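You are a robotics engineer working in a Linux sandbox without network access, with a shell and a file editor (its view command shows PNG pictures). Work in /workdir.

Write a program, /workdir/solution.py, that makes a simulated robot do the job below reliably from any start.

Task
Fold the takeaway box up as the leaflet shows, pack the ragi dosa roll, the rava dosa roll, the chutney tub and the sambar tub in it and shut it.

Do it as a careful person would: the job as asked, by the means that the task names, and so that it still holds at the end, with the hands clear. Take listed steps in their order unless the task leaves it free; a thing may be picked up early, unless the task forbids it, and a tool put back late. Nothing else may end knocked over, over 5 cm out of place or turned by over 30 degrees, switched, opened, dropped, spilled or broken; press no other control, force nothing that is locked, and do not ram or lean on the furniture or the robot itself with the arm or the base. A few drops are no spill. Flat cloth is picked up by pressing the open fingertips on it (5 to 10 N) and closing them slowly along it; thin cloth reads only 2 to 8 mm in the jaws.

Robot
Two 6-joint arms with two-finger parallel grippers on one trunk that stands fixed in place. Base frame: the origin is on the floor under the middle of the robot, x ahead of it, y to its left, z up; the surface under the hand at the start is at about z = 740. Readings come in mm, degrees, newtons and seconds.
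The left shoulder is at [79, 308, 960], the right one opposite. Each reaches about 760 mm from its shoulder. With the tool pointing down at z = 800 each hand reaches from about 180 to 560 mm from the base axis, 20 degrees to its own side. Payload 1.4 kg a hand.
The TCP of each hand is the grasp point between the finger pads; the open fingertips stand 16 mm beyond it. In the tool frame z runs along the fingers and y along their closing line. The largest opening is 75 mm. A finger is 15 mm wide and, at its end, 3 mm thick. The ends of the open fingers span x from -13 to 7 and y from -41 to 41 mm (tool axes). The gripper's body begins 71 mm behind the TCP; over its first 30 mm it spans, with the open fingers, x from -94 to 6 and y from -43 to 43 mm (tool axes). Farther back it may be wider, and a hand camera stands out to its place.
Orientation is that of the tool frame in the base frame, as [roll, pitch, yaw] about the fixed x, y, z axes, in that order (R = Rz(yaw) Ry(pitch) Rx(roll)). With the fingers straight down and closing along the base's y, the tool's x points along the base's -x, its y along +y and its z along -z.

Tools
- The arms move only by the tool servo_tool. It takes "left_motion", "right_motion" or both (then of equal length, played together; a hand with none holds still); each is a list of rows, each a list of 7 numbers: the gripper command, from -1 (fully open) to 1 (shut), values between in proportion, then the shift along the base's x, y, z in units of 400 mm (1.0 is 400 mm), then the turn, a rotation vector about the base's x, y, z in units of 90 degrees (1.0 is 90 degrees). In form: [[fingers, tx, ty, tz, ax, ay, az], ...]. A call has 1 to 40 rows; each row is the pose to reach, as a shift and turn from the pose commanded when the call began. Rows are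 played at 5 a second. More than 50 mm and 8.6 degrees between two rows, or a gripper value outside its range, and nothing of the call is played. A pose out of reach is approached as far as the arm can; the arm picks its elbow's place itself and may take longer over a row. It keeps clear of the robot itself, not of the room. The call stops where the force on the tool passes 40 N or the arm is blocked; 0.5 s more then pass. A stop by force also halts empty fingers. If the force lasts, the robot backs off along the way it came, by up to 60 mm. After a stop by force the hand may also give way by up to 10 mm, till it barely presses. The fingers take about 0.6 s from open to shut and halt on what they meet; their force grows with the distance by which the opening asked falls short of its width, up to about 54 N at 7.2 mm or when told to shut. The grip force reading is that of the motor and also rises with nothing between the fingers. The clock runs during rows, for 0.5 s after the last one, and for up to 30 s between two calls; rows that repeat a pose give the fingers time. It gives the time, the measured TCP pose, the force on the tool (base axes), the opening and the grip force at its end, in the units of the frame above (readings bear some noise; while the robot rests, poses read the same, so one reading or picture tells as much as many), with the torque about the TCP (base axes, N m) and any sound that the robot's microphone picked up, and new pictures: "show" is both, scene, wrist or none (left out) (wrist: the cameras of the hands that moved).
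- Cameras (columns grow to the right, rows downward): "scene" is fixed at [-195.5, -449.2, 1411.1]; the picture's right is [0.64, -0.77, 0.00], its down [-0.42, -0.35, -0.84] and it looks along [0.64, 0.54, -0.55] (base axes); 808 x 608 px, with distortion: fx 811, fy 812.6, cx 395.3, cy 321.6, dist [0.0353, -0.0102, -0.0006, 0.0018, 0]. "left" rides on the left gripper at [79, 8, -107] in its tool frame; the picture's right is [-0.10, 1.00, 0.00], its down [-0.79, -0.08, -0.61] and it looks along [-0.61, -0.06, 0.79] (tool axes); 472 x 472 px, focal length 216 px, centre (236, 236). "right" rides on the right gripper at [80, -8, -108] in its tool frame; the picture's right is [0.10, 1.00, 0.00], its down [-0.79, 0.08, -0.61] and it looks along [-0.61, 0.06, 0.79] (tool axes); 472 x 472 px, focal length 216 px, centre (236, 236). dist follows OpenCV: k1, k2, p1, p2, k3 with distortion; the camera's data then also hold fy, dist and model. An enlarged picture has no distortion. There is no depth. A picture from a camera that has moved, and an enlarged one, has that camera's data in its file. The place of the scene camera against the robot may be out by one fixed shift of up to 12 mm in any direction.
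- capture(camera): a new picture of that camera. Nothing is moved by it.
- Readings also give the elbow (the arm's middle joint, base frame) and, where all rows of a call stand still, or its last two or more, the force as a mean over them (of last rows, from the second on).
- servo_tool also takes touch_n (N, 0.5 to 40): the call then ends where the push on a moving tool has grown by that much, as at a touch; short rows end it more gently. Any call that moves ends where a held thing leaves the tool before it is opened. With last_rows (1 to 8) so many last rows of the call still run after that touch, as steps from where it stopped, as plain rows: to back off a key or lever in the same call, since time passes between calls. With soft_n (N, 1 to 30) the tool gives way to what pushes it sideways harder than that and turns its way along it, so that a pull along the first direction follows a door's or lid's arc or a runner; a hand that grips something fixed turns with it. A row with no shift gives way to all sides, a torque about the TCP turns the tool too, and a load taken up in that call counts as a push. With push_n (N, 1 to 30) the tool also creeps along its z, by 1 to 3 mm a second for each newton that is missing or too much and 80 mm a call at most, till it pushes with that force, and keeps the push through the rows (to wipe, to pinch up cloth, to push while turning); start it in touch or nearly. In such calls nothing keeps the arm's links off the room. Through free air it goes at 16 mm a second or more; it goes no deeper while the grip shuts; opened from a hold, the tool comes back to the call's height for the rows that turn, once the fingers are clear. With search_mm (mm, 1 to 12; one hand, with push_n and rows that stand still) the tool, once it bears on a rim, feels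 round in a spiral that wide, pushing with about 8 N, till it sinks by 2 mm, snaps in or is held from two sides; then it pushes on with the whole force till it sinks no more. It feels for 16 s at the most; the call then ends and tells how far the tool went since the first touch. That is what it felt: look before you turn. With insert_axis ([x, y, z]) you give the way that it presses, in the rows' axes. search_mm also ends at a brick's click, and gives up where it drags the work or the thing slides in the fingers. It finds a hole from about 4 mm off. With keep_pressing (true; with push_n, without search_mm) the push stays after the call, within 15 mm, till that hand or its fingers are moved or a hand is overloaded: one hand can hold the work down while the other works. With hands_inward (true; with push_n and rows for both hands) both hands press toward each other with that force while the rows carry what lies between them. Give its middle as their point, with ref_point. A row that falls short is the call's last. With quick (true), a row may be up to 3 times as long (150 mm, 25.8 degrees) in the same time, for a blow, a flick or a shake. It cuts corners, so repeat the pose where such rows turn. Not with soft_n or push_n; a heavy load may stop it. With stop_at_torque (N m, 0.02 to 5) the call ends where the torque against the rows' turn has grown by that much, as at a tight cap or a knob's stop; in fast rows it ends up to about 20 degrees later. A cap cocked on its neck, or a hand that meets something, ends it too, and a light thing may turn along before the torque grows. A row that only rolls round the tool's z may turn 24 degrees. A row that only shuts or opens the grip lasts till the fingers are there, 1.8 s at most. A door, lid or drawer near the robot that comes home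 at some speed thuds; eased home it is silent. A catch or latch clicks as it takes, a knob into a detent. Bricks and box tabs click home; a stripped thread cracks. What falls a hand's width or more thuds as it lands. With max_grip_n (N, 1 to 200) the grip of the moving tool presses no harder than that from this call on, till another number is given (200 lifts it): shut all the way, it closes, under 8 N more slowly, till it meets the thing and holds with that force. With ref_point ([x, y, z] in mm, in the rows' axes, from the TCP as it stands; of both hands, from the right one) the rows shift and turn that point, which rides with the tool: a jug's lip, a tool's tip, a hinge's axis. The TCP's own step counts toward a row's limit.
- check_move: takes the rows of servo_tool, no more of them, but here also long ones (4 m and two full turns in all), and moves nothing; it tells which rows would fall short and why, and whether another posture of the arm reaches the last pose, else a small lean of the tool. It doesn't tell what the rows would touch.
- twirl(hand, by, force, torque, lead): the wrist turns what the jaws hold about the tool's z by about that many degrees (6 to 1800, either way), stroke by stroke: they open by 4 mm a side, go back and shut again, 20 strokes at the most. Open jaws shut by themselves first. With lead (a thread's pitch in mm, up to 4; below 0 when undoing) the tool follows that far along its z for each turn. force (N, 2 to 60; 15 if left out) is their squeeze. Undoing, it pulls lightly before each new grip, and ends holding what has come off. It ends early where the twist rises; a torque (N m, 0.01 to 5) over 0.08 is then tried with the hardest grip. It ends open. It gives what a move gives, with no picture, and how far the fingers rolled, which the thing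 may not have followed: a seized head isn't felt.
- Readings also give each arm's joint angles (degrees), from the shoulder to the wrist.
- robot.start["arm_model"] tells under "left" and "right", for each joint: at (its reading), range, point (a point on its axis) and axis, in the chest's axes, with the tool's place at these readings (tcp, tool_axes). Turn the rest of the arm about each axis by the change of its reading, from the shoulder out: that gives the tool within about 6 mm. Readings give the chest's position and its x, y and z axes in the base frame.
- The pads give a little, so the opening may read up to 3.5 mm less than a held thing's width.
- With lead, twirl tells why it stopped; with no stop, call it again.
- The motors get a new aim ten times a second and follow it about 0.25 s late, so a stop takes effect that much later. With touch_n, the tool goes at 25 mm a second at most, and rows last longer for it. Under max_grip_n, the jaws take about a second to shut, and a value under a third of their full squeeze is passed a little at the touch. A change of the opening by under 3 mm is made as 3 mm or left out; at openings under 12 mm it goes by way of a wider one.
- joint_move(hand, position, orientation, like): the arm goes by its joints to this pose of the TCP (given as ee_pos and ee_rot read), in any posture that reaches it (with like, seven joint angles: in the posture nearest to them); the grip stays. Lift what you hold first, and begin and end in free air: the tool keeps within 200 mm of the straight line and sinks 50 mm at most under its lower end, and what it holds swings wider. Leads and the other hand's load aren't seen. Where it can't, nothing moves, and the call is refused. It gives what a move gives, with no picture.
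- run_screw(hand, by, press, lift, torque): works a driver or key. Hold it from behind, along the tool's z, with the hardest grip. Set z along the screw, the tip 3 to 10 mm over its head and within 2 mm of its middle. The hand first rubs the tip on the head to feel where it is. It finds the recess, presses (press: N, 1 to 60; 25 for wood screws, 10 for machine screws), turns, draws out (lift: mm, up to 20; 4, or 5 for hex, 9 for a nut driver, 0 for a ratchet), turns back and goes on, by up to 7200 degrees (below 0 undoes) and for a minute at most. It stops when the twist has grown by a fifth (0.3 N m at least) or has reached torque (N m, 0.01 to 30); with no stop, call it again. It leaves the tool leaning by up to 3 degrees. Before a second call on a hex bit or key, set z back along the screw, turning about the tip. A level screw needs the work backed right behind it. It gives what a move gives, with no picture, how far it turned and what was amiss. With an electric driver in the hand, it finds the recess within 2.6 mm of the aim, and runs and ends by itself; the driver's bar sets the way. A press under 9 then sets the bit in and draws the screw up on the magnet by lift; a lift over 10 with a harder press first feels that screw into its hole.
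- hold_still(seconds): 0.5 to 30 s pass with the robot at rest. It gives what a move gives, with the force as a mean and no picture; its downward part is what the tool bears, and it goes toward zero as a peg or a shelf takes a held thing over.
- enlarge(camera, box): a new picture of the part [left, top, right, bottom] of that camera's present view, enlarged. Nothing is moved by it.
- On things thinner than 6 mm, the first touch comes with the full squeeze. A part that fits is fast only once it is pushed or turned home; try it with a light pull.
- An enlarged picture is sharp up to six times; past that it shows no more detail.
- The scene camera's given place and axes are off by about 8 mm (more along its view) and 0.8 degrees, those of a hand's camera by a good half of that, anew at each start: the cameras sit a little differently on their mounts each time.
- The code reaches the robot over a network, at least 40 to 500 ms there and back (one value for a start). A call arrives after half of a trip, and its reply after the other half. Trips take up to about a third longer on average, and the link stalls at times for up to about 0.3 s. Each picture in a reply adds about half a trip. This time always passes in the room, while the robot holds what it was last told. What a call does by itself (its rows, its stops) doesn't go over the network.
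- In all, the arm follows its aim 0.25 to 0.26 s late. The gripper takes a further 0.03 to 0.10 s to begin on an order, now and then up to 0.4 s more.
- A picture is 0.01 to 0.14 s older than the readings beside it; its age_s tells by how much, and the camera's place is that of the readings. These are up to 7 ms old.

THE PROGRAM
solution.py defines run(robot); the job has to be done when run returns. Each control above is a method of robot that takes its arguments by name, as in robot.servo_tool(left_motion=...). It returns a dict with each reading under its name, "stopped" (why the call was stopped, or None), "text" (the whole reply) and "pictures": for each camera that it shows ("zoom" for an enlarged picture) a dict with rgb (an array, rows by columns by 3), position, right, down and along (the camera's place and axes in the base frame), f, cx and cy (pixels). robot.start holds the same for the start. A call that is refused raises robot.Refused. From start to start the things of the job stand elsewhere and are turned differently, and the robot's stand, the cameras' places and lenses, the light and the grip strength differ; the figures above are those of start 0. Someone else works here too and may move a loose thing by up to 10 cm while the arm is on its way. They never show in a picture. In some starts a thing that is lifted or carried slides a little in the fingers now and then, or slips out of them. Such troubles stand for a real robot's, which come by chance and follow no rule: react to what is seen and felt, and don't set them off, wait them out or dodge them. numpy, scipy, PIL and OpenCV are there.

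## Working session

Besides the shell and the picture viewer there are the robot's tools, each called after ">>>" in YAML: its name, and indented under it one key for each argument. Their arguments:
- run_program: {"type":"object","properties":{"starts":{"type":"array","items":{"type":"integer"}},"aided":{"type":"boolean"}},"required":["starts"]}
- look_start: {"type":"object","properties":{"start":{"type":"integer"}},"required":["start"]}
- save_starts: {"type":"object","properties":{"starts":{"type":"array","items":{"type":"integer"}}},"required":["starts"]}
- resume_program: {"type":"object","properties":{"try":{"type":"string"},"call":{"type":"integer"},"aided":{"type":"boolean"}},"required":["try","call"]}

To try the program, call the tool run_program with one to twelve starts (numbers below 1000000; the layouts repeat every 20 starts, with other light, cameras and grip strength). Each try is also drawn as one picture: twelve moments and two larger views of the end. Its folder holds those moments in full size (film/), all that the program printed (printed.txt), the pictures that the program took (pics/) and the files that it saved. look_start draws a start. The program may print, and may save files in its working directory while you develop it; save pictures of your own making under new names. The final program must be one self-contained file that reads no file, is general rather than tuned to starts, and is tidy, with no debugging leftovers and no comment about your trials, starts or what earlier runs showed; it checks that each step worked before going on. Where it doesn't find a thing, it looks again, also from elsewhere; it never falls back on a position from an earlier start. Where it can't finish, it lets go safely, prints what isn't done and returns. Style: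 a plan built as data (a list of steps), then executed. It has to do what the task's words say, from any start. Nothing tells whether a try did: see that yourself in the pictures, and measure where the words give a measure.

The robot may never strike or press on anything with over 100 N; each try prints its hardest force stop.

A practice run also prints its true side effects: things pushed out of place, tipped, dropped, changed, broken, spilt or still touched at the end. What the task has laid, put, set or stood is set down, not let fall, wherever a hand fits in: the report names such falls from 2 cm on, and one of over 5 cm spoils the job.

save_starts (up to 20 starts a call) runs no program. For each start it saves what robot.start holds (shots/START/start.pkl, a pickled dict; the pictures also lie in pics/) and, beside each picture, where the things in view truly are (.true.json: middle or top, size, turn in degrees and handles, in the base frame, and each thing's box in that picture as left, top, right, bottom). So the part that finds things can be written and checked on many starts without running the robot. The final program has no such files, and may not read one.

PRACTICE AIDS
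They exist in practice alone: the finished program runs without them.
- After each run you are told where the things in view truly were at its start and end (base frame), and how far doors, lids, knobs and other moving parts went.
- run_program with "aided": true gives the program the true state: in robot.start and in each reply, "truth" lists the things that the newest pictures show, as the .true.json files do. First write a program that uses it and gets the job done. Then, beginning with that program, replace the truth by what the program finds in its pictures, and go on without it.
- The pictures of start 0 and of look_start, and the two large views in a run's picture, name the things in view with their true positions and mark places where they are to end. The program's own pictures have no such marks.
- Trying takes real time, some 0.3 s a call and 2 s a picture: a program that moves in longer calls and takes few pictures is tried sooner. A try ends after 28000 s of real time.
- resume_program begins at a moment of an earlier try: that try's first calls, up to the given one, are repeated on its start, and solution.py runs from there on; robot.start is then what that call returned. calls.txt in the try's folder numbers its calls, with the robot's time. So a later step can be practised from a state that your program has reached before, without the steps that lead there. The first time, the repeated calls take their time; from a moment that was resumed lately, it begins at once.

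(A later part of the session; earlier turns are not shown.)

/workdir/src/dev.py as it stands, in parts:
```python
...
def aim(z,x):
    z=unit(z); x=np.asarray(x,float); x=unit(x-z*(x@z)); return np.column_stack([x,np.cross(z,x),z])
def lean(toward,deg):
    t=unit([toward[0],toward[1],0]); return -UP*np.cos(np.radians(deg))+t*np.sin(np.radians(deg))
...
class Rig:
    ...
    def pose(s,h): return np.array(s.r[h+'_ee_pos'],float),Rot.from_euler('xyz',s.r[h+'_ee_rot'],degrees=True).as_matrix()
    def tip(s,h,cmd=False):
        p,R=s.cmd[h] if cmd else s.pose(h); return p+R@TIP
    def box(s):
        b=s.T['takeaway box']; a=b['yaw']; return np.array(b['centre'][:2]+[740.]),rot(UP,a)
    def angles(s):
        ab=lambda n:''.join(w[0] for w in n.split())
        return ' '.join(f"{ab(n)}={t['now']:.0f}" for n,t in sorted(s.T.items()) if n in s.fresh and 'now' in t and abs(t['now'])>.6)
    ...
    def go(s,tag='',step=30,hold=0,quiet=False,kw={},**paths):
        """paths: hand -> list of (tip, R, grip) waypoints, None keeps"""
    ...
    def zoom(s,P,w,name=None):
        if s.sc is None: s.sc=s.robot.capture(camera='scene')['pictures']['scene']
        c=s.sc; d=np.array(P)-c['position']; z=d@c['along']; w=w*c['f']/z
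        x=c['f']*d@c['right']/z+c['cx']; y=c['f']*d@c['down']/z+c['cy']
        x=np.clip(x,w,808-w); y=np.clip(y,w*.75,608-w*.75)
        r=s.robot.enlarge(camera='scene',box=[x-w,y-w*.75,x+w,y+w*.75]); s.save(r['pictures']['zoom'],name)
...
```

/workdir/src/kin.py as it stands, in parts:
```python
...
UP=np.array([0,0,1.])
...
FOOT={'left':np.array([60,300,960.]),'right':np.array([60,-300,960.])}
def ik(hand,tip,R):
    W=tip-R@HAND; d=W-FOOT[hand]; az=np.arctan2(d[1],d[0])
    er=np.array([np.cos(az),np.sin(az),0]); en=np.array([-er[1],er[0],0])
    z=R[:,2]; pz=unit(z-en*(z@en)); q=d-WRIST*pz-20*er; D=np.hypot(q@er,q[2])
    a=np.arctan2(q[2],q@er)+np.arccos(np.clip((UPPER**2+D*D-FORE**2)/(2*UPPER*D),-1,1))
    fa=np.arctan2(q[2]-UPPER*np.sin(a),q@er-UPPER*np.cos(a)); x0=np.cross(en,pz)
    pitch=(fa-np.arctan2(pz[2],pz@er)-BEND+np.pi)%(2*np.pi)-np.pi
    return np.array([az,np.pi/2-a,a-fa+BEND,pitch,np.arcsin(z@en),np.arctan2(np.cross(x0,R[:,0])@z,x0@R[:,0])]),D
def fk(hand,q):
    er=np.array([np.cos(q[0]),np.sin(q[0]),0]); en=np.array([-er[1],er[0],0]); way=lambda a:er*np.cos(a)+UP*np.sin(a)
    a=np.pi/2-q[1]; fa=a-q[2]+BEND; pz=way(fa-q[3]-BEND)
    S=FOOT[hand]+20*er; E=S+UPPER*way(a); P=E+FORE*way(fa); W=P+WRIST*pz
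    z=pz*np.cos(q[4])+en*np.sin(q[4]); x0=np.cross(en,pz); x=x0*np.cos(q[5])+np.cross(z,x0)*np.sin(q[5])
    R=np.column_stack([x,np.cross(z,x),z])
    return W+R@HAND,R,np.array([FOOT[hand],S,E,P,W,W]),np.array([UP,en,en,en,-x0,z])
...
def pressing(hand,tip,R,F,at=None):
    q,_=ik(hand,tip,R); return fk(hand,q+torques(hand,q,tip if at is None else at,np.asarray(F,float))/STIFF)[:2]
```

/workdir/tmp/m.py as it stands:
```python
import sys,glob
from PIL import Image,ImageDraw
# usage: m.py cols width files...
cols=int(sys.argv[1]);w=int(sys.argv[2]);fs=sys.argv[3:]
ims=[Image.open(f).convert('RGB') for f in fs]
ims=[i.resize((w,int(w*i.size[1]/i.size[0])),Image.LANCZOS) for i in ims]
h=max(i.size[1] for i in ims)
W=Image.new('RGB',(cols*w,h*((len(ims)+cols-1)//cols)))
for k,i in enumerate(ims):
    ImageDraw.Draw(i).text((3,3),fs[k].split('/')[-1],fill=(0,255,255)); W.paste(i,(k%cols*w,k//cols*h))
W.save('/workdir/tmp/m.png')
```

View /workdir/tmp/m.png

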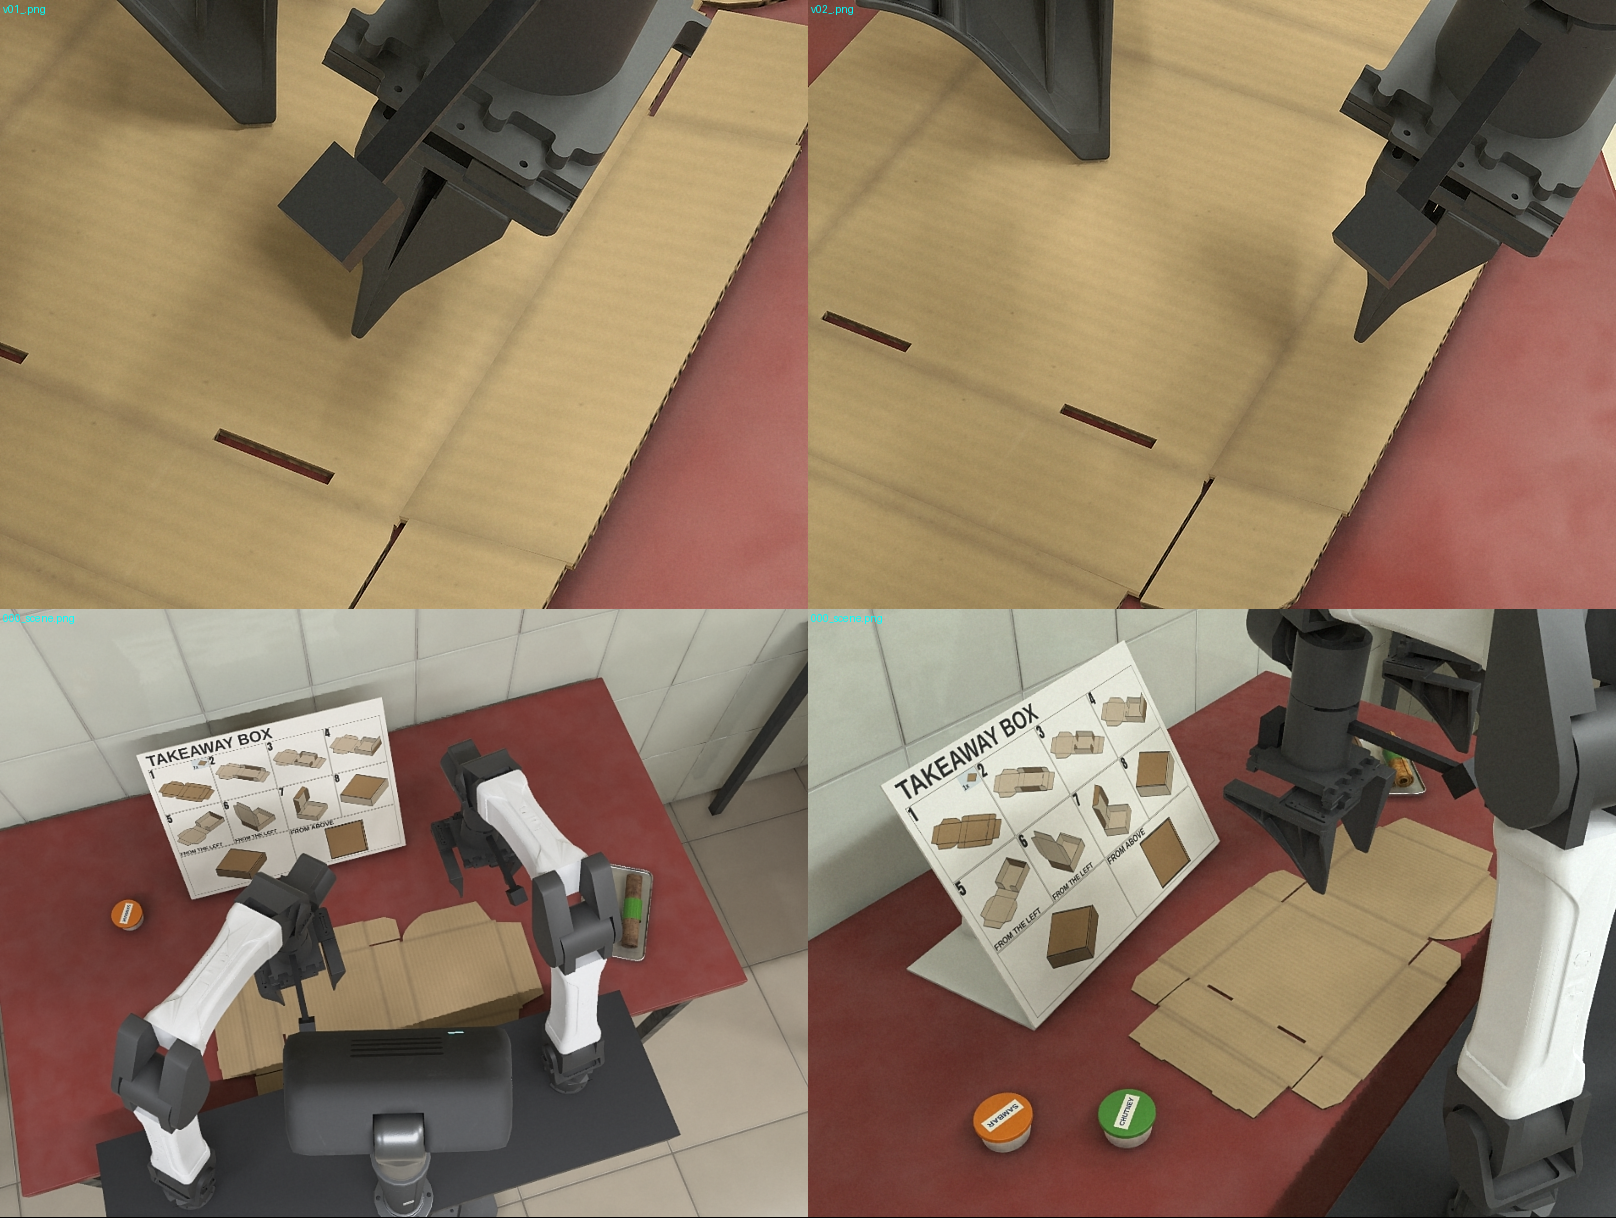

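```bash
cd /workdir && cat > src/geo.py <<'E'
cs=lambda a:(np.cos(np.radians(a)),np.sin(np.radians(a)))
LIMIT=np.radians([[-110,110],[-88,118],[-90,170],[-88,88],[-88,88],[-118,118]])
def balls(hand,tip,R,w):
    q,D=ik(hand,tip,R); _,_,pts,_=fk(hand,q); s=8 if hand=='left' else -8
    L=np.array([[0,w/2,8,8],[0,-w/2,8,8],[-9,w/2,30,16],[-9,-w/2,30,16],[-22,w/3,60,28],[-22,-w/3,60,28],
      [-20,20,102,28],[-20,-20,102,28],[-68,20,100,28],[-68,-20,100,28],[-44,0,145,34],[-44,0,185,42],[80,s,123,24],[45,0,143,12],[15,0,160,12]],float)
    P=tip+(L[:,:3]*[1,1,-1])@R.T; E,Pj=pts[2],pts[3]
    P=np.vstack([P,[Pj+(E-Pj)*f for f in (0,.25,.5,.75,1)]]); r=np.r_[L[:,3],45,38,38,38,50]
    m=min(np.degrees(np.minimum(q-LIMIT[:,0],LIMIT[:,1]-q)).min()*2,516-D)
    d=np.maximum(np.abs(P-[30,0,880])-[130,420,20],0); m=min(m,(np.linalg.norm(d,axis=1)-r).min()+5)
    return P,r,m
def gap(a,b): return (np.linalg.norm(a[0][:,None]-b[0][None],axis=2)-a[1][:,None]-b[1][None]).min()
def pickhold(hand,spots,work,obst=None,cap=30):
    """work: list of balls of the other hand"""
    wb=(np.vstack([w[0] for w in work]),np.concatenate([w[1] for w in work])); best=(-1e9,)
    for k,p in enumerate(spots):
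      for ln in (0,15,30):
        for az in range(0,360,30) if ln else (0,):
          for ca in range(0,360,30):
            R=aim(lean(cs(az),ln),[*cs(ca),0]); b=balls(hand,p,R,0)
            if b[2]<0: continue
            m=min(b[2],gap(b,wb),cap)
            if obst is not None: m=min(m,gap((b[0][2:],b[1][2:]),obst)+15)
            sc=m-.1*ln-.3*k-.02*abs(np.degrees(ik(hand,p,R)[0][5]))
            if sc>best[0]: best=(sc,p,R,(k,ln,az,ca,round(m)))
    print('hold',hand,best[3]); return best[1],best[2]
def joints(g,hand,tip,R,grip=None,n=8):
    a=ik(hand,g.tip(hand,1),g.cmd[hand][1])[0]; b=ik(hand,tip,R)[0]; t0=g.tip(hand,1)
    return [(t0+(tip-t0)*k/n,fk(hand,a+(b-a)*k/n)[1],grip) for k in range(1,n+1)]
HOME={'left':(np.array([330,330,900.]),aim(-UP,[-1,0,0])),'right':(np.array([330,-330,900.]),aim(-UP,[-1,0,0]))}
def up(g,h,z=840):
    t=g.tip(h,1).copy(); m=g.tip(h); t[:2]=m[:2]; t[2]=max(z,t[2]); return [(t,g.pose(h)[1])]
def home(g,*hs):
    g.go('',quiet=True,**{h:up(g,h) for h in hs}); g.go('',quiet=True,**{h:joints(g,h,*HOME[h]) for h in hs})
grip=lambda w:1-2*w/75
other=lambda h:'left' if h=='right' else 'right'
E
cat > mk.sh <<'E'
#!/bin/bash
cd /workdir; cat src/kin.py src/dev.py src/geo.py ops.py exp.py > solution.py
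E
cat > ops.py <<'E'
def side(g,s,wh,v=-20,ln=10,w=60,Fn=22,top=182,M=.3):
    hh=other(wh); o,B=g.box(); U,V=B[:,0],B[:,1]; W=lambda u,v,z:o+B@np.array([u,v,z],float)
    name=('right' if s>0 else 'left')+' side'
    H,N=W(91.6*s,v,0),-s*U
    C=lambda r,a,z=0:H-N*r*cs(a)[0]+UP*(r*cs(a)[1]+z)
    T=lambda a:N*cs(a)[1]+UP*cs(a)[0]; Rd=lambda a:N*cs(a)[0]-UP*cs(a)[1]
    best=(-1e9,)
    for c in (1,-1):
        R=aim(lean(N,ln),c*V); off=R[:,1]*np.sign(R[:,1]@N)*w/2
        work=[balls(wh,C(r,a)+off,R,w) for r,a in ((60,0),(53,45),(45,90),(42,135),(42,175))]; m=min(b[2] for b in work)
        if m>best[0]: best=(m,R,off,work)
    m,R,off,work=best; print('work margin',round(m))
    vs=np.sign((FOOT[hh]-o)@V)
    hp,Rh=pickhold(hh,[W(a*s,b*vs,2) for a,b in ((15,30),(15,50),(0,50),(15,70),(0,75))],work)
    g.go('',quiet=True,**{wh:joints(g,wh,C(62,0,80)+off,R,grip(w)),hh:joints(g,hh,hp+UP*80,Rh,1)})
    g.go('',step=15,quiet=True,**{hh:[(hp+UP*2,)],wh:[(C(62,0,25)+off,)]})
    g.go('',step=5,quiet=True,**{hh:[pressing(hh,hp,Rh,-22*UP)],wh:[(C(62,0,-4)+off,)]},hold=1)
    z0=g.tip(wh)[2]-off[2]-740
    def st(tag,*ws):
        g.go('',step=8,quiet=True,**{wh:[pressing(wh,c+off,R,F,c) for c,F in ws],hh:[pressing(hh,hp,Rh,-25*UP-.5*N*(F@N)) for c,F in ws]}); t=g.tip(wh)-off-H; F=np.array(g.r[wh+'_wrist_force'])
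        print(f"  {tag} m{t@N:.0f},{t[2]:.0f} F{F@N:.0f},{F[2]:.0f} {g.angles()} {(g.box()[0]-o)[:2]} {g.T['takeaway box']['tilt']}")
    st('in',(C(60,0,z0),-UP*1),(C(53,0,z0),N*3-UP*2),(C(53,0,z0),N*Fn-UP*(3+.25*Fn)))
    st(24,*[(C(53,a,z0-.1*Fn),Fn*Rd(a)) for a in (6,10,14,18,24)])
    st(48,*[(C(53,a,z0-.1*Fn),Fn*Rd(a)) for a in (32,40,48)])
    st(75,*[(C(53,a,z0-2),f*Rd(a)+T(a)*t) for a,f,t in ((56,17,2),(65,12,4),(75,8,5))])
    for a in (95,125,150,165,175,top): st(a,*[(C(42,b,z0+1.5),T(b)*M/.042) for b in (a-10,a)])
    g.zoom(W(60*s,v,10),130)
    st('back',*[(C(42,a,z0+2),T(a)*3*(a>120)) for a in range(170,50,-20)])
    home(g,wh,hh); print('rest',g.angles())
E
cat > exp.py <<'E'
def run(robot):
    g=Rig(robot); home(g,'left','right')
    side(g,1,'left')
    side(g,-1,'left',v=-50)
    g.zoom(g.box()[0],250)
E
./mk.sh
```

```text
(no output)
```

>>> run_program:
  starts: [4]
  aided: true

```text
start 4: the program ran to its end; ended at 72 s after 37 calls; force stops 1, the hardest at 44 N; side effects: none; picture: runs/017_start4/film.png
truly, at the start (base frame, mm): takeaway box middle [378.0, 45.0, 741.0], turned 178.0 degrees; ragi dosa roll middle [562.0, -424.0, 756.0], turned -138.0 degrees; takeaway box inside top [378.0, 43.0, 743.0], turned 178.0 degrees; rava dosa roll middle [516.0, -462.0, 756.0], turned -141.0 degrees; chutney tub middle [393.0, 341.0, 754.0], turned -67.0 degrees; sambar tub middle [485.0, 417.0, 754.0], turned 84.0 degrees; takeaway box right front ear middle [265.0, 173.0, 741.0], turned to -0.0 degrees (shut 90.0, open 0.0); takeaway box front wall middle [383.0, 168.0, 741.0], turned to -0.0 degrees (shut 90.0, open 0.0); takeaway box right lid wing middle [259.0, -195.0, 741.0], turned to 0.0 degrees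 (shut 90.0, open 0.0); takeaway box right side middle [260.0, 50.0, 741.0], turned to 0.0 degrees (shut 90.0, open 0.0); takeaway box wall top middle [384.0, 198.0, 741.0], turned to -0.0 degrees (shut 90.0, open 0.0); takeaway box lid middle [367.0, -196.0, 741.0], turned to 0.0 degrees (shut 90.0, open 0.0); takeaway box right back ear middle [254.0, -72.0, 741.0], turned to 0.0 degrees (shut 90.0, open 0.0); takeaway box inner wall middle [386.0, 227.0, 741.0], turned to -0.0 degrees (shut 90.0, open 0.0); takeaway box back wall middle [372.0, -78.0, 741.0], turned to -0.0 degrees (shut 90.0, open 0.0); takeaway box lid flap middle [362.0, -309.0, 741.0], turned to 0.0 degrees (shut 90.0, open 0.0)
truly, at the end (base frame, mm): takeaway box middle [367.0, 35.0, 742.0], turned -178.0 degrees; ragi dosa roll middle [562.0, -424.0, 756.0], turned -138.0 degrees; takeaway box inside top [367.0, 33.0, 743.0], turned -178.0 degrees; rava dosa roll middle [516.0, -462.0, 756.0], turned -141.0 degrees; chutney tub middle [393.0, 341.0, 754.0], turned -67.0 degrees; sambar tub middle [485.0, 417.0, 754.0], turned 84.0 degrees; takeaway box lid flap middle [379.0, -320.0, 742.0], turned to 0.0 degrees (shut 90.0, open 0.0); takeaway box lid middle [375.0, -206.0, 741.0], turned to -0.0 degrees (shut 90.0, open 0.0); takeaway box inner wall middle [361.0, 217.0, 742.0], turned to -0.0 degrees (shut 90.0, open 0.0); takeaway box right lid wing middle [268.0, -213.0, 742.0], turned to 0.0 degrees (shut 90.0, open 0.0); takeaway box wall top middle [362.0, 188.0, 742.0], turned to -0.0 degrees (shut 90.0, open 0.0); takeaway box front wall middle [363.0, 158.0, 742.0], turned to 0.0 degrees (shut 90.0, open 0.0); takeaway box left lid wing middle [483.0, -206.0, 742.0], turned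 to 0.0 degrees (shut 90.0, open 0.0); takeaway box right front ear middle [245.0, 153.0, 742.0], turned to 0.1 degrees (shut 90.0, open 0.0); steel dosa platter middle [539.0, -443.0, 744.0], turned -140.0 degrees; takeaway box left front ear middle [481.0, 161.0, 742.0], turned to -0.0 degrees (shut 90.0, open 0.0)
truly, parts that move: takeaway box right front ear turns from 90 (shut) to 0 (open) degrees: -0 at the start, -0 to 0.1 on the way, 0.1 at the end; takeaway box front wall turns from 90 (shut) to 0 (open) degrees: -0 at the start, -0 to 0.2 on the way, 0 at the end; takeaway box right lid wing turns from 90 (shut) to 0 (open) degrees: 0 at the start, 0 to 0 on the way, 0 at the end; takeaway box right side turns from 90 (shut) to 0 (open) degrees: 0 at the start, 0 to 0.9 on the way, 0.3 at the end; takeaway box wall top turns from 90 (shut) to 0 (open) degrees: -0 at the start, -0.1 to -0 on the way, -0 at the end; takeaway box lid turns from 90 (shut) to 0 (open) degrees: 0 at the start, -0.2 to 0 on the way, -0 at the end; takeaway box right back ear turns from 90 (shut) to 0 (open) degrees: 0 at the start, 0 to 0.8 on the way, 0.8 at the end; takeaway box inner wall turns from 90 (shut) to 0 (open) degrees: -0 at the start, -0 to -0 on the way, -0 at the end
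  [5. 1.] 0
  95 m28,51 F-3,-1  [5. 1.] 0
  125 m43,41 F2,0  [5. 1.] 0
  150 m46,24 F-0,1  [5. 1.] 0
  165 m44,10 F-3,0  [5. 1.] 0
  175 m42,3 F-5,4  [5. 1.] 0
  182 m41,2 F1,13  [5. 1.] 0
  back m-15,41 F3,-1  [5. 1.] 0
rest 
work margin 1
hold right (4, 30, 90, 180, 30)
 t=40 l:[495.8 102.1 834.1] e[-17.4  24.5   8.9] F[-0. -0.  1.] w60 r:[373.3 -50.1 825. ] e[ -1.6 -18.7   3. ] F[-4. -1.  1.] w0 box[384  43 741],173,0  | left hand out of reach, approached as far as the arm can: row 15 (row 15: joint 4 at its end (1 is at the shoulder); short by 11.0 mm and 3.0 degrees)
 t=48 l:[500.7  75.6 742.7] e[ 89.3 -26.3 -11.8] F[2. 2. 6.] w61 r:[373.9 -38.  738.7] e[-40.   26.4  24.4] F[-3.  0. 22.] w0 box[384  43 741],173,0  | left hand out of reach, approached as far as the arm can: row 11 (row 11: joint 4 at its end (1 is at the shoulder); short by 6.0 mm and 2.0 degrees)
  in m-50,-2 F-2,6  [0. 0.] 0
 t=49 l:[495.   77.5 741.9] e[ 80.2 -23.7 -29.1] F[10. -1.  9.] w61 r:[373.9 -38.3 738. ] e[-36.1  26.1  24.1] F[-4. -1. 26.] w0 box[384  43 741],173,0  | left hand out of reach, approached as far as the arm can: row 2 (row 2: joint 4 at its end (1 is at the shoulder); short by 6.0 mm and 2.0 degrees)
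  24 m-44,-3 F-10,9  [0. 0.] 0
 t=50 l:[495.   77.5 742.2] e[ 74.  -26.3 -32.9] F[5. 0. 9.] w61 r:[374.2 -38.7 737.4] e[-25.1  25.8  24.6] F[-7. -3. 30.] w0 box[384  43 741],173,0  | left hand out of reach, approached as far as the arm can: row 2 (row 2: joint 4 at its end (1 is at the shoulder); short by 5.0 mm and 2.0 degrees)
  48 m-44,-3 F-5,9  [0. 0.] 0
 t=52 l:[489.8  82.3 742.4] e[ 55.5 -11.4 -46.8] F[14. -2.  3.] w61 r:[371.2 -39.3 732.3] e[-12.4  25.7  20.5] F[-8. -3. 37.] w0 box[381  44 741],175,0  | left hand out of reach, approached as far as the arm can: row 3 (row 3: joint 4 at its end (1 is at the shoulder); short by 7.0 mm and 2.0 degrees)
  75 m-38,-3 F-15,3  [-3.  1.] 0
 t=53 l:[503.2  80.9 742.5] e[ 85.8 -11.6 -46.5] F[-2.  2.  1.] w60 r:[362.7 -30.9 742.2] e[-21.3  34.1  30.5] F[-2. -0.  7.] w0 box[376  45 741],177,0  STOP stopped in row 3 (right hand): the force on the tool passed its limit at 44 N (the readings are from after the stop); the commanded pose is now the measured one
  95 m-52,-3 F3,1  [-8.  2.] 0
  125 m67,34 F-7,-2 rbe=1 [-20.   0.] 0
  150 m70,19 F-2,-0 rbe=1 [-20.   0.] 0
  165 m67,7 F2,2 rbe=1 [-20.   0.] 0
  175 m66,5 F-2,10 rbe=1 [-20.   0.] 0
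  182 m66,4 F-0,16 rbe=1 [-20.   0.] 0
  back m0,41 F8,1 rbe=1 [-20.   0.] 0
rest
```

```bash
cd /workdir && head -14 runs/017_start4/printed.txt | cut -c1-250; python3 tmp/m.py 2 700 runs/017_start4/v01_.png runs/017_start4/film/0[123]*
```

```text
work margin 32
hold right (4, 30, 120, 180, 26)
  in m-38,5 F-11,1 rs=1 [6. 0.] 0
  24 m8,36 F1,-3  [5. 1.] 0
  48 m8,44 F0,-1  [5. 1.] 0
  75 m8,53 F-2,1  [5. 1.] 0
  95 m28,51 F-3,-1  [5. 1.] 0
  125 m43,41 F2,0  [5. 1.] 0
  150 m46,24 F-0,1  [5. 1.] 0
  165 m44,10 F-3,0  [5. 1.] 0
  175 m42,3 F-5,4  [5. 1.] 0
  182 m41,2 F1,13  [5. 1.] 0
  back m-15,41 F3,-1  [5. 1.] 0
rest 
```

View /workdir/tmp/m.png

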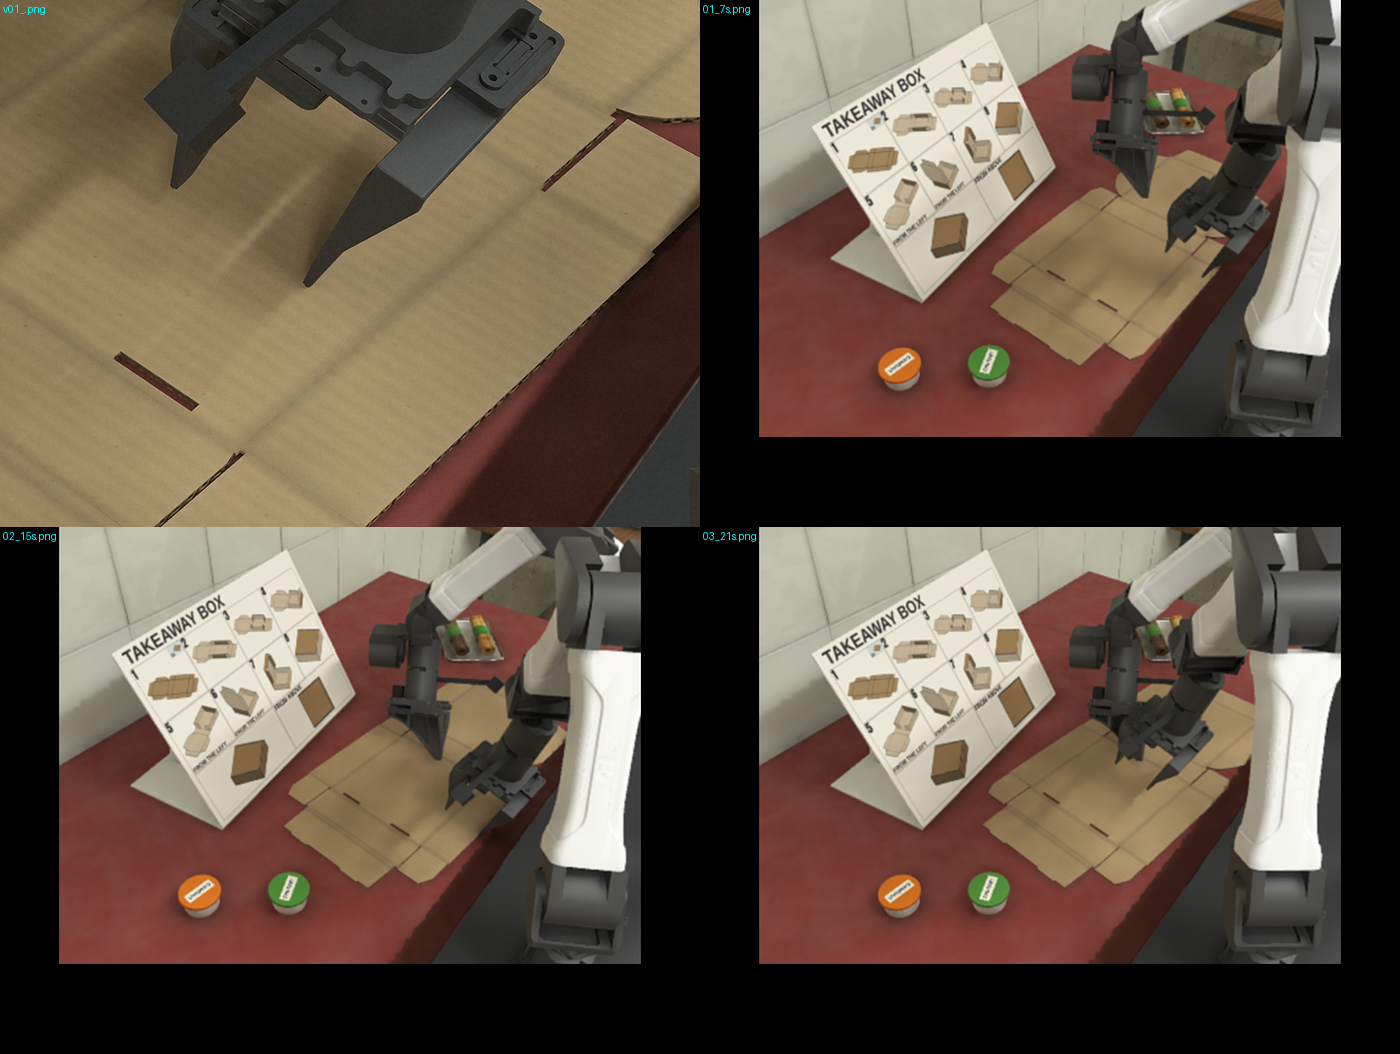

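```bash
cd /workdir && python3 - <<'E'
s=open('src/geo.py').read()
s=s.replace("[-22,w/3,60,28],[-22,-w/3,60,28]","[-22,w/2+6,62,24],[-22,-w/2-6,62,24],[-60,w/2+12,80,20],[-60,-w/2-12,80,20]")
open('src/geo.py','w').write(s)
E
cat >> ops.py <<'E'
def trial(g,s,wh,v,ln=8,w=75,Fn=15,dn=5,first=False):
    hh=other(wh); o,B=g.box(); U,V=B[:,0],B[:,1]; W=lambda u,v,z:o+B@np.array([u,v,z],float)
    name=('right' if s>0 else 'left')+' side'
    H,N=W(91.6*s,v,0),-s*U
    C=lambda r,a,z=0:H-N*r*cs(a)[0]+UP*(r*cs(a)[1]+z)
    best=(-1e9,)
    for c in (1,-1):
        R=aim(lean(N,ln),c*V); off=R[:,1]*np.sign(R[:,1]@N)*w/2
        work=[balls(wh,C(r,a)+off,R,w) for r,a in ((60,0),(53,45))]; m=min(b[2] for b in work)
        m=min(m,balls(wh,*pressing(wh,C(53,0)+off,R,N*Fn),w)[2]+10)
        if m>best[0]: best=(m,R,off,work)
    m,R,off,work=best
    if first:
        home(g,wh,hh); vs=np.sign((FOOT[hh]-o)@V)
        g.hp,g.Rh=pickhold(hh,[W(-a*s,v+b*vs,2) for a,b in ((20,0),(40,0),(60,0),(60,20),(75,40))],work)
        g.go('',quiet=True,**{wh:joints(g,wh,C(62,0,80)+off,R,grip(w)),hh:joints(g,hh,g.hp+UP*80,g.Rh,1)})
        g.go('',step=15,quiet=True,**{hh:[(g.hp+UP*2,)]})
        g.go('',step=5,quiet=True,**{hh:[pressing(hh,g.hp,g.Rh,-22*UP)]})
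    hp,Rh=g.hp,g.Rh
    g.go('',step=15,quiet=True,**{wh:[(C(62,0,25)+off,R,grip(w))]})
    g.go('',step=8,quiet=True,**{wh:[(C(62,0,-4)+off,)]},hold=1)
    now=lambda:g.tip(wh)-g.pose(wh)[1][:,1]*np.sign(R[:,1]@N)*w/2
    p=now(); z0=p[2]-740; out=f'{wh[0]}{s} v{v} ln{ln} N{Fn} d{dn} m{m:.0f} z0={z0:.1f}'
    def st(c,F):
        nonlocal out
        g.go('',step=8,quiet=True,**{wh:[pressing(wh,c+off,R,F,c)],hh:[pressing(hh,hp,Rh,-22*UP-.4*N*(F@N))]}); t=now()-H
        out+=f" |{-t@N:.0f},{t[2]-z0:.1f},{np.array(g.r[wh+'_wrist_force'])@-N:.0f}:{g.T[name]['now']:.0f}"
        return now()
    flat=lambda p,z:np.array([p[0],p[1],740+z0+z])
    p=st(C(53,0,z0),N*3-UP*1.5)
    p=st(flat(p,0),N*Fn*.55-UP*dn*.7)
    p=st(flat(p,0),N*Fn-UP*dn)
    p=st(flat(p,5),N*Fn)
    p=st(flat(p,12),N*Fn)
    g.go('',step=12,quiet=True,**{wh:[(p+off,R),(C(66,15,5)+off,R)],hh:[pressing(hh,hp,Rh,-22*UP)]})
    print(out,f"rest{g.T[name]['now']:.0f}",(g.box()[0]-o)[:2])
E
cat > exp.py <<'E'
def run(robot):
    g=Rig(robot)
    for s,wh,v in ((1,'left',-40),(-1,'right',50)):
        for i,(ln,Fn,dn) in enumerate(((8,12,4),(5,12,4),(12,12,4),(8,16,6),(8,9,3))):
            trial(g,s,wh,v,ln,75,Fn,dn,i==0)
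E
./mk.sh
```

```text
(no output)
```

>>> run_program:
  starts: [3]
  aided: true

```text
start 3: the program ran to its end; ended at 152 s after 90 calls; force stops 3, the hardest at 44 N; side effects: dosa box is still touched; picture: runs/018_start3/film.png
truly, at the start (base frame, mm): takeaway box middle [340.0, 75.0, 741.0], turned 151.0 degrees; ragi dosa roll middle [341.0, -335.0, 756.0], turned -50.0 degrees; takeaway box inside top [339.0, 74.0, 743.0], turned 151.0 degrees; rava dosa roll middle [378.0, -382.0, 756.0], turned -53.0 degrees; chutney tub middle [217.0, 432.0, 754.0], turned -82.0 degrees; sambar tub middle [522.0, 582.0, 754.0], turned 162.0 degrees; steel dosa platter middle [360.0, -358.0, 744.0], turned -52.0 degrees; takeaway box right front ear middle [297.0, 240.0, 741.0], turned to -0.0 degrees (shut 90.0, open 0.0); takeaway box front wall middle [400.0, 182.0, 741.0], turned to -0.0 degrees (shut 90.0, open 0.0); takeaway box wall top middle [415.0, 208.0, 741.0], turned to -0.0 degrees (shut 90.0, open 0.0); takeaway box inner wall middle [429.0, 234.0, 741.0], turned to -0.0 degrees (shut 90.0, open 0.0); takeaway box right side middle [237.0, 133.0, 741.0], turned to 0.0 degrees (shut 90.0, open 0.0); takeaway box left lid wing middle [314.0, -191.0, 741.0], turned to 0.0 degrees (shut 90.0, open 0.0); takeaway box left front ear middle [503.0, 124.0, 741.0], turned to -0.0 degrees (shut 90.0, open 0.0); takeaway box lid flap middle [166.0, -234.0, 741.0], turned to 0.0 degrees (shut 90.0, open 0.0); takeaway box right back ear middle [177.0, 26.0, 741.0], turned to 0.0 degrees (shut 90.0, open 0.0)
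truly, at the end (base frame, mm): takeaway box middle [363.0, 1.0, 741.0], turned 141.0 degrees; ragi dosa roll middle [341.0, -335.0, 756.0], turned -50.0 degrees; takeaway box inside top [362.0, 0.0, 743.0], turned 141.0 degrees; rava dosa roll middle [378.0, -382.0, 756.0], turned -53.0 degrees; chutney tub middle [217.0, 432.0, 754.0], turned -82.0 degrees; sambar tub middle [522.0, 582.0, 754.0], turned 162.0 degrees; takeaway box right side middle [270.0, 75.0, 742.0], turned to 0.6 degrees (shut 90.0, open 0.0); takeaway box left side middle [455.0, -73.0, 742.0], turned to 0.4 degrees (shut 90.0, open 0.0); takeaway box left back ear middle [379.0, -168.0, 742.0], turned to 0.3 degrees (shut 90.0, open 0.0); takeaway box right front ear middle [347.0, 170.0, 742.0], turned to 0.2 degrees (shut 90.0, open 0.0); takeaway box right back ear middle [194.0, -21.0, 742.0], turned to 0.4 degrees (shut 90.0, open 0.0); takeaway box back wall middle [286.0, -95.0, 742.0], turned to 0.2 degrees (shut 90.0, open 0.0); takeaway box front wall middle [440.0, 98.0, 742.0], turned to 0.1 degrees (shut 90.0, open 0.0); takeaway box wall top middle [458.0, 121.0, 742.0], turned to -0.0 degrees (shut 90.0, open 0.0); takeaway box left front ear middle [531.0, 23.0, 742.0], turned to 0.1 degrees (shut 90.0, open 0.0); takeaway box left lid wing middle [295.0, -258.0, 742.0], turned to 0.2 degrees (shut 90.0, open 0.0)
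truly, parts that move: takeaway box right front ear turns from 90 (shut) to 0 (open) degrees: -0 at the start, -0 to 0.2 on the way, 0.2 at the end; takeaway box front wall turns from 90 (shut) to 0 (open) degrees: -0 at the start, -0 to 0.2 on the way, 0.1 at the end; takeaway box wall top turns from 90 (shut) to 0 (open) degrees: -0 at the start, -0 to -0 on the way, -0 at the end; takeaway box inner wall turns from 90 (shut) to 0 (open) degrees: -0 at the start, -0 to -0 on the way, 0 at the end; takeaway box right side turns from 90 (shut) to 0 (open) degrees: 0 at the start, 0 to 9.9 on the way, 0.6 at the end; takeaway box left lid wing turns from 90 (shut) to 0 (open) degrees: 0 at the start, 0 to 0.2 on the way, 0.2 at the end; takeaway box left front ear turns from 90 (shut) to 0 (open) degrees: -0 at the start, -0 to 0.1 on the way, 0.1 at the end; takeaway box lid flap turns from 90 (shut) to 0 (open) degrees: 0 at the start, 0 to 0 on the way, 0 at the end
. -2. 28.] w0 box[375  45 741],143,0 rs=4 | right hand out of reach, approached as far as the arm can: row 1 (row 1: the arm would meet the other arm; short by 9.0 mm and 2.0 degrees)
l1 v-40 ln8 N9 d3 m61 z0=-0.3 |51,0.8,6:0 |48,0.7,9:0 |47,0.7,12:0 |46,4.4,8:4 |46,4.4,10:4 rest4 [0. 0.]
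 t=76 r:[365.7  98.6 740.9] e[  0.8   0.2 -99.1] F[ 7. -2. 23.] w0 l:[339.1 127.  766.2] e[ 19.8 -11.1 -73.8] F[-3.  4. -1.] w75 box[375  45 741],143,0  | left hand out of reach, approached as far as the arm can: row 1 (row 1: the arm would meet the other arm; short by 13.0 mm and 0.0 degrees) | right hand out of reach, approached as far as the arm can: row 1 (row 1: the arm would meet the other arm; short by 18.0 mm and 0.0 degrees)
hold left (2, 0, 0, 90, 30)
 t=85 r:[430.9 -90.9 807.9] e[ -7.1 -25.9 -17.3] F[-7. -4. -0.] w75 l:[317.9  27.8 829.8] e[ 20.9 -13.4   7.8] F[-4.  1. -0.] w0 box[364   1 741],142,0  | right hand out of reach, approached as far as the arm can: row 16 (row 16: the arm would meet the other arm; short by 12.0 mm and 2.0 degrees)
 t=100 r:[364.5 -21.3 760.4] e[ 26.4 -13.6  -6.3] F[ 4.  2. -1.] w75 l:[298.6  41.3 742.5] e[-9.8 20.5 11.8] F[-3.  2. 23.] w0 box[364   1 741],142,0  | right hand out of reach, approached as far as the arm can: row 2 (row 2: the arm would meet the other arm; short by 6.0 mm and 0.0 degrees)
 t=101 r:[364.4 -21.2 760.3] e[-75.   44.9  -7. ] F[4. 2. 0.] w75 l:[297.3  41.9 740.4] e[ 5.5  5.9 10.8] F[-1. -0. 32.] w0 box[364   1 741],142,0  | right hand out of reach, approached as far as the arm can: row 1 (row 1: the arm would meet the other arm; short by 3.0 mm and 4.0 degrees)
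r-1 v50 ln8 N12 d4 m36 z0=3.7 |59,1.9,7:-0 |50,1.2,1:-0 |24,0.7,5:-0 |-15,4.3,2:0 |-24,6.0,2:0 rest0 [-11. -44.]
 t=107 r:[ 420.9 -105.6  746.2] e[12.5 -6.4  1.8] F[-2. -1. -0.] w75 l:[295.1  50.2 743.8] e[-0.8 18.1 14.1] F[-0.  1. 13.] w0 box[364   1 741],142,0  STOP stopped in row 3 (left hand): the force on the tool passed its limit at 44 N (the readings are from after the stop); the commanded pose is now the measured one
r-1 v50 ln5 N12 d4 m66 z0=1.8 |56,1.2,-1:0 |51,0.2,5:0 |42,-0.3,10:-0 |41,2.2,14:1 |41,8.6,11:7 rest0 [0. 0.]
r-1 v50 ln12 N12 d4 m54 z0=1.1 |56,0.8,7:0 |48,-0.2,3:0 |42,0.1,12:0 |41,2.4,15:1 |41,7.9,12:7 rest0 [0. 0.]
r-1 v50 ln8 N16 d6 m61 z0=1.2 |56,1.2,6:0 |49,0.1,9:0 |40,-0.4,14:-0 |39,1.8,15:0 |38,8.0,16:7 rest1 [-1.  0.]
r-1 v50 ln8 N9 d3 m62 z0=1.2 |56,1.3,5:1 |54,0.6,1:1 |44,0.0,5:1 |43,2.6,12:1 |43,8.1,8:6 rest0 [0. 0.]
```

```bash
cd /workdir && grep -v '^ t=' runs/018_start3/printed.txt | cut -c1-200; grep -c 'other arm' runs/018_start3/printed.txt; python3 tmp/m.py 2 640 runs/018_start3/film/0[1389]*
```

```text
hold right (0, 15, 90, 210, 30)
l1 v-40 ln8 N12 d4 m20 z0=0.7 |51,0.2,5:0 |49,0.6,8:1 |37,1.1,7:0 |24,6.8,13:4 |-36,21.5,2:1 rest1 [ 14. -12.]
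l1 v-40 ln5 N12 d4 m41 z0=-0.9 |55,1.1,-2:1 |49,1.0,6:1 |40,1.3,12:1 |29,6.6,10:5 |1,14.2,1:0 rest0 [ 21. -18.]
l1 v-40 ln12 N12 d4 m53 z0=1.0 |50,0.6,-2:0 |49,0.8,8:0 |47,1.1,8:0 |47,5.7,10:5 |46,10.2,9:10 rest0 [0. 0.]
l1 v-40 ln8 N16 d6 m61 z0=-1.2 |61,0.4,8:0 |60,1.1,5:0 |46,2.2,8:0 |45,2.4,17:0 |54,1.8,-0:0 rest0 [0. 0.]
l1 v-40 ln8 N9 d3 m61 z0=-0.3 |51,0.8,6:0 |48,0.7,9:0 |47,0.7,12:0 |46,4.4,8:4 |46,4.4,10:4 rest4 [0. 0.]
hold left (2, 0, 0, 90, 30)
r-1 v50 ln8 N12 d4 m36 z0=3.7 |59,1.9,7:-0 |50,1.2,1:-0 |24,0.7,5:-0 |-15,4.3,2:0 |-24,6.0,2:0 rest0 [-11. -44.]
r-1 v50 ln5 N12 d4 m66 z0=1.8 |56,1.2,-1:0 |51,0.2,5:0 |42,-0.3,10:-0 |41,2.2,14:1 |41,8.6,11:7 rest0 [0. 0.]
r-1 v50 ln12 N12 d4 m54 z0=1.1 |56,0.8,7:0 |48,-0.2,3:0 |42,0.1,12:0 |41,2.4,15:1 |41,7.9,12:7 rest0 [0. 0.]
r-1 v50 ln8 N16 d6 m61 z0=1.2 |56,1.2,6:0 |49,0.1,9:0 |40,-0.4,14:-0 |39,1.8,15:0 |38,8.0,16:7 rest1 [-1.  0.]
r-1 v50 ln8 N9 d3 m62 z0=1.2 |56,1.3,5:1 |54,0.6,1:1 |44,0.0,5:1 |43,2.6,12:1 |43,8.1,8:6 rest0 [0. 0.]
8
```

View /workdir/tmp/m.png

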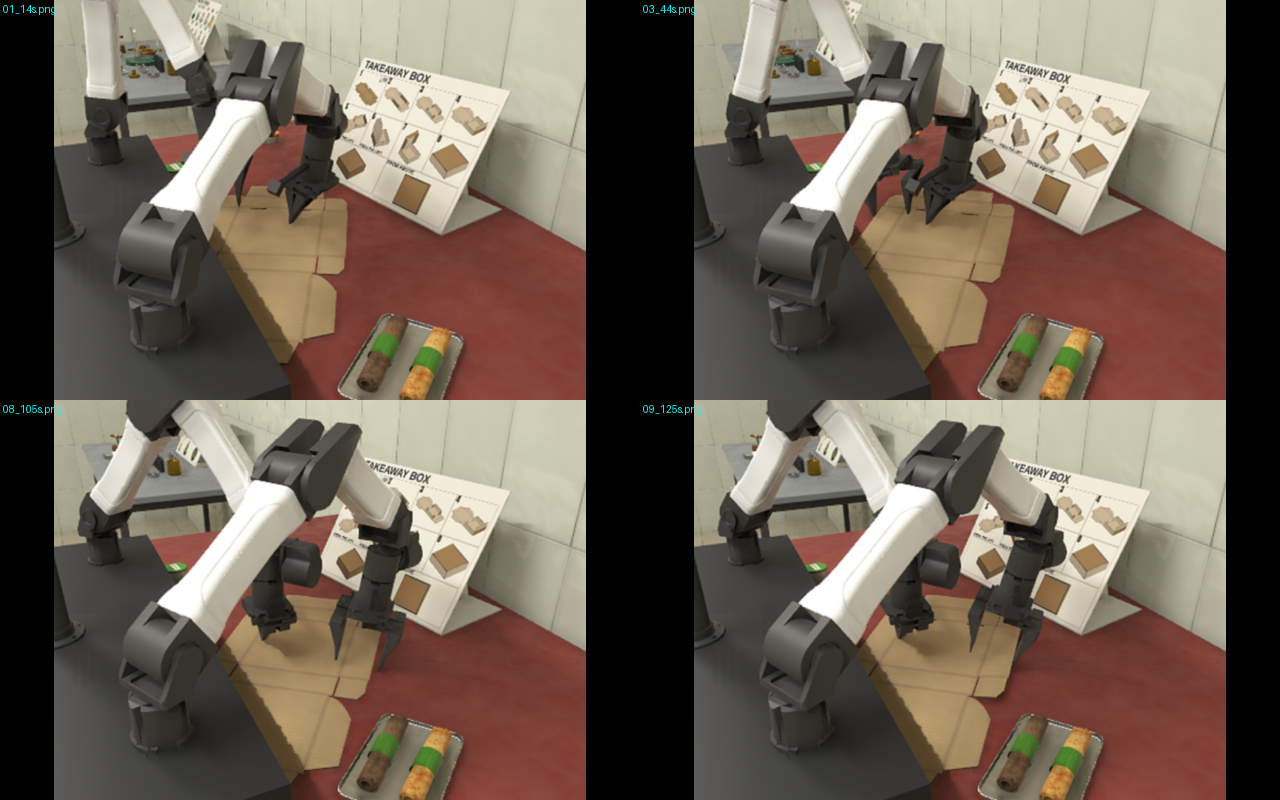

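```bash
cd /workdir
python3 - <<'E'
s=open('src/geo.py').read()
a=s.index('def pickhold'); b=s.index('def joints')
s=s[:a]+'''def pickhold(hand,spots,work,F,obst=None,cap=35):
    wb=(np.vstack([w[0] for w in work]),np.concatenate([w[1] for w in work])); best=(-1e9,)
    for k,p in enumerate(spots):
      for ln in (0,15,30):
        for az in range(0,360,30) if ln else (0,):
          for ca in range(0,360,30):
            R=aim(lean(cs(az),ln),[*cs(ca),0]); b=balls(hand,p,R,0)
            if b[2]<5: continue
            c=pressing(hand,p,R,F); b2=balls(hand,*c,0); b3=balls(hand,p+UP*70,R,0)
            m=min(b[2]+15,b2[2]+20,b3[2]+20,gap(b,wb),gap(b2,wb),cap)
            if obst is not None: m=min(m,gap((b[0][2:],b[1][2:]),obst)+25)
            sc=m-.15*np.linalg.norm(c[0]-p)-1.5*k-.02*abs(np.degrees(ik(hand,p,R)[0][5]))
            if sc>best[0]: best=(sc,p,R,(k,ln,az,ca,round(m)))
    print('hold',hand,best[3]); return best[1],best[2]
'''+s[b:]
open('src/geo.py','w').write(s)
E
cat > ops.py <<'E'
class Hold:
    def __init__(s,g,h,p,R,dn=22): s.g,s.h,s.p,s.R,s.dn=g,h,p,R,dn
    def down(s):
        g=s.g; g.go('',quiet=True,**{s.h:joints(g,s.h,s.p+UP*70,s.R,1)})
        g.go('',step=15,quiet=True,**{s.h:[(s.p+UP*6,)]}); g.go('',step=5,quiet=True,hold=1,**{s.h:[pressing(s.h,s.p,s.R,-8*UP)]})
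        g.go('',step=8,quiet=True,**{s.h:[s.way(np.zeros(3))]})
    def way(s,F): return pressing(s.h,s.g.tip(s.h),s.R,-s.dn*UP-.7*np.array([F[0],F[1],0]))
    def off(s):
        g=s.g; g.go('',step=10,quiet=True,**{s.h:[(g.tip(s.h),s.R),(g.tip(s.h)+UP*15,)]})
def side(g,s,wh,v=-20,ln=8,Fn=13,M=.33):
    hh=other(wh); o,B=g.box(); U,V=B[:,0],B[:,1]; W=lambda u,v,z:o+B@np.array([u,v,z],float)
    name=('right' if s>0 else 'left')+' side'
    H,N=W(91.6*s,v,0),-s*U
    C=lambda r,a,z=0:H-N*r*cs(a)[0]+UP*(r*cs(a)[1]+z)
    T=lambda a:N*cs(a)[1]+UP*cs(a)[0]
    best=(-1e9,)
    for c in (1,-1):
        R=aim(lean(N,ln),c*V); Y=R[:,1]*np.sign(R[:,1]@N)
        work=[balls(wh,*pressing(wh,C(r,a)+Y*w/2,R,F),w) for r,a,w,F in ((62,0,75,0*N),(45,0,75,N*Fn),(45,45,75,N*Fn),(38,90,30,N*8),(42,135,30,T(135)*8),(42,175,30,-UP*8))]; m=min(b[2] for b in work)
        if m>best[0]: best=(m,R,Y,work)
    m,R,Y,work=best; print('work margin',round(m))
    vs=np.sign((FOOT[hh]-o)@V)
    ho=Hold(g,hh,*pickhold(hh,[W(a*s,v+b*vs,2) for a,b in ((-10,20),(-25,20),(-10,45),(-25,45),(-40,20),(-40,45))],work,-22*UP-N*9)); ho.down()
    g.go('',quiet=True,**{wh:joints(g,wh,C(62,0,80)+Y*37.5,R,-1)})
    g.go('',step=15,quiet=True,**{wh:[(C(62,0,20)+Y*37.5,)]})
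    g.go('',step=8,quiet=True,**{wh:[(C(62,0,-4)+Y*37.5,)]},hold=1)
    now=lambda:g.tip(wh)-g.pose(wh)[1][:,1]*np.sign(R[:,1]@N)*g.r[wh+'_width']/2
    z0=now()[2]-740; out=f'z0={z0:.1f}'
    def st(c,F,w=75):
        nonlocal out
        g.go('',step=8,quiet=True,**{wh:[(*pressing(wh,c+Y*w/2,R,F,c),grip(w))],hh:[ho.way(F)]}); t=now()-H; f=np.array(g.r[wh+'_wrist_force'])
        out+=f" |{-t@N:.0f},{t[2]-z0:.0f} F{-f@N:.0f},{f[2]:.0f} h{g.r[hh+'_wrist_force'][2]:.0f}:{g.T[name]['now']:.0f}"
        return now()
    flat=lambda p,z:np.array([p[0],p[1],740+z0+z])
    p=st(C(53,0,z0),N*3-UP*1.5)
    p=st(flat(p,0),N*Fn*.55-UP*3)
    p=st(flat(p,0),N*Fn-UP*4)
    a0=0
    for a in (6,14,24,36,48,60):
        p=st(flat(p,min(53*cs(a)[1],42))+N*53*(cs(a0)[0]-cs(a)[0]),N*Fn); a0=a
    print(out,(g.box()[0]-o)[:2]); out=''
    for a in (80,100,120,140,160,175): st(C(42,a,z0)+N*4*cs(a)[1],T(a)*M/.042,30)
    for f in (10,18): st(flat(now(),4),-UP*f,30)
    print(out,(g.box()[0]-o)[:2])
    g.zoom(W(60*s,v,10),130)
    g.go('',step=12,quiet=True,**{wh:[(C(44,a,z0+3)+Y*15,R) for a in range(160,70,-20)]+[(C(60,80,10)+Y*15,)]})
    ho.off(); home(g,wh,hh); print('rest',g.angles(),(g.box()[0]-o)[:2])
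E
cat > exp.py <<'E'
def run(robot):
    g=Rig(robot); home(g,'left','right')
    side(g,1,'left',-30)
    side(g,-1,'right',v=40)
    g.zoom(g.box()[0],250)
E
./mk.sh
```

```text
(no output)
```

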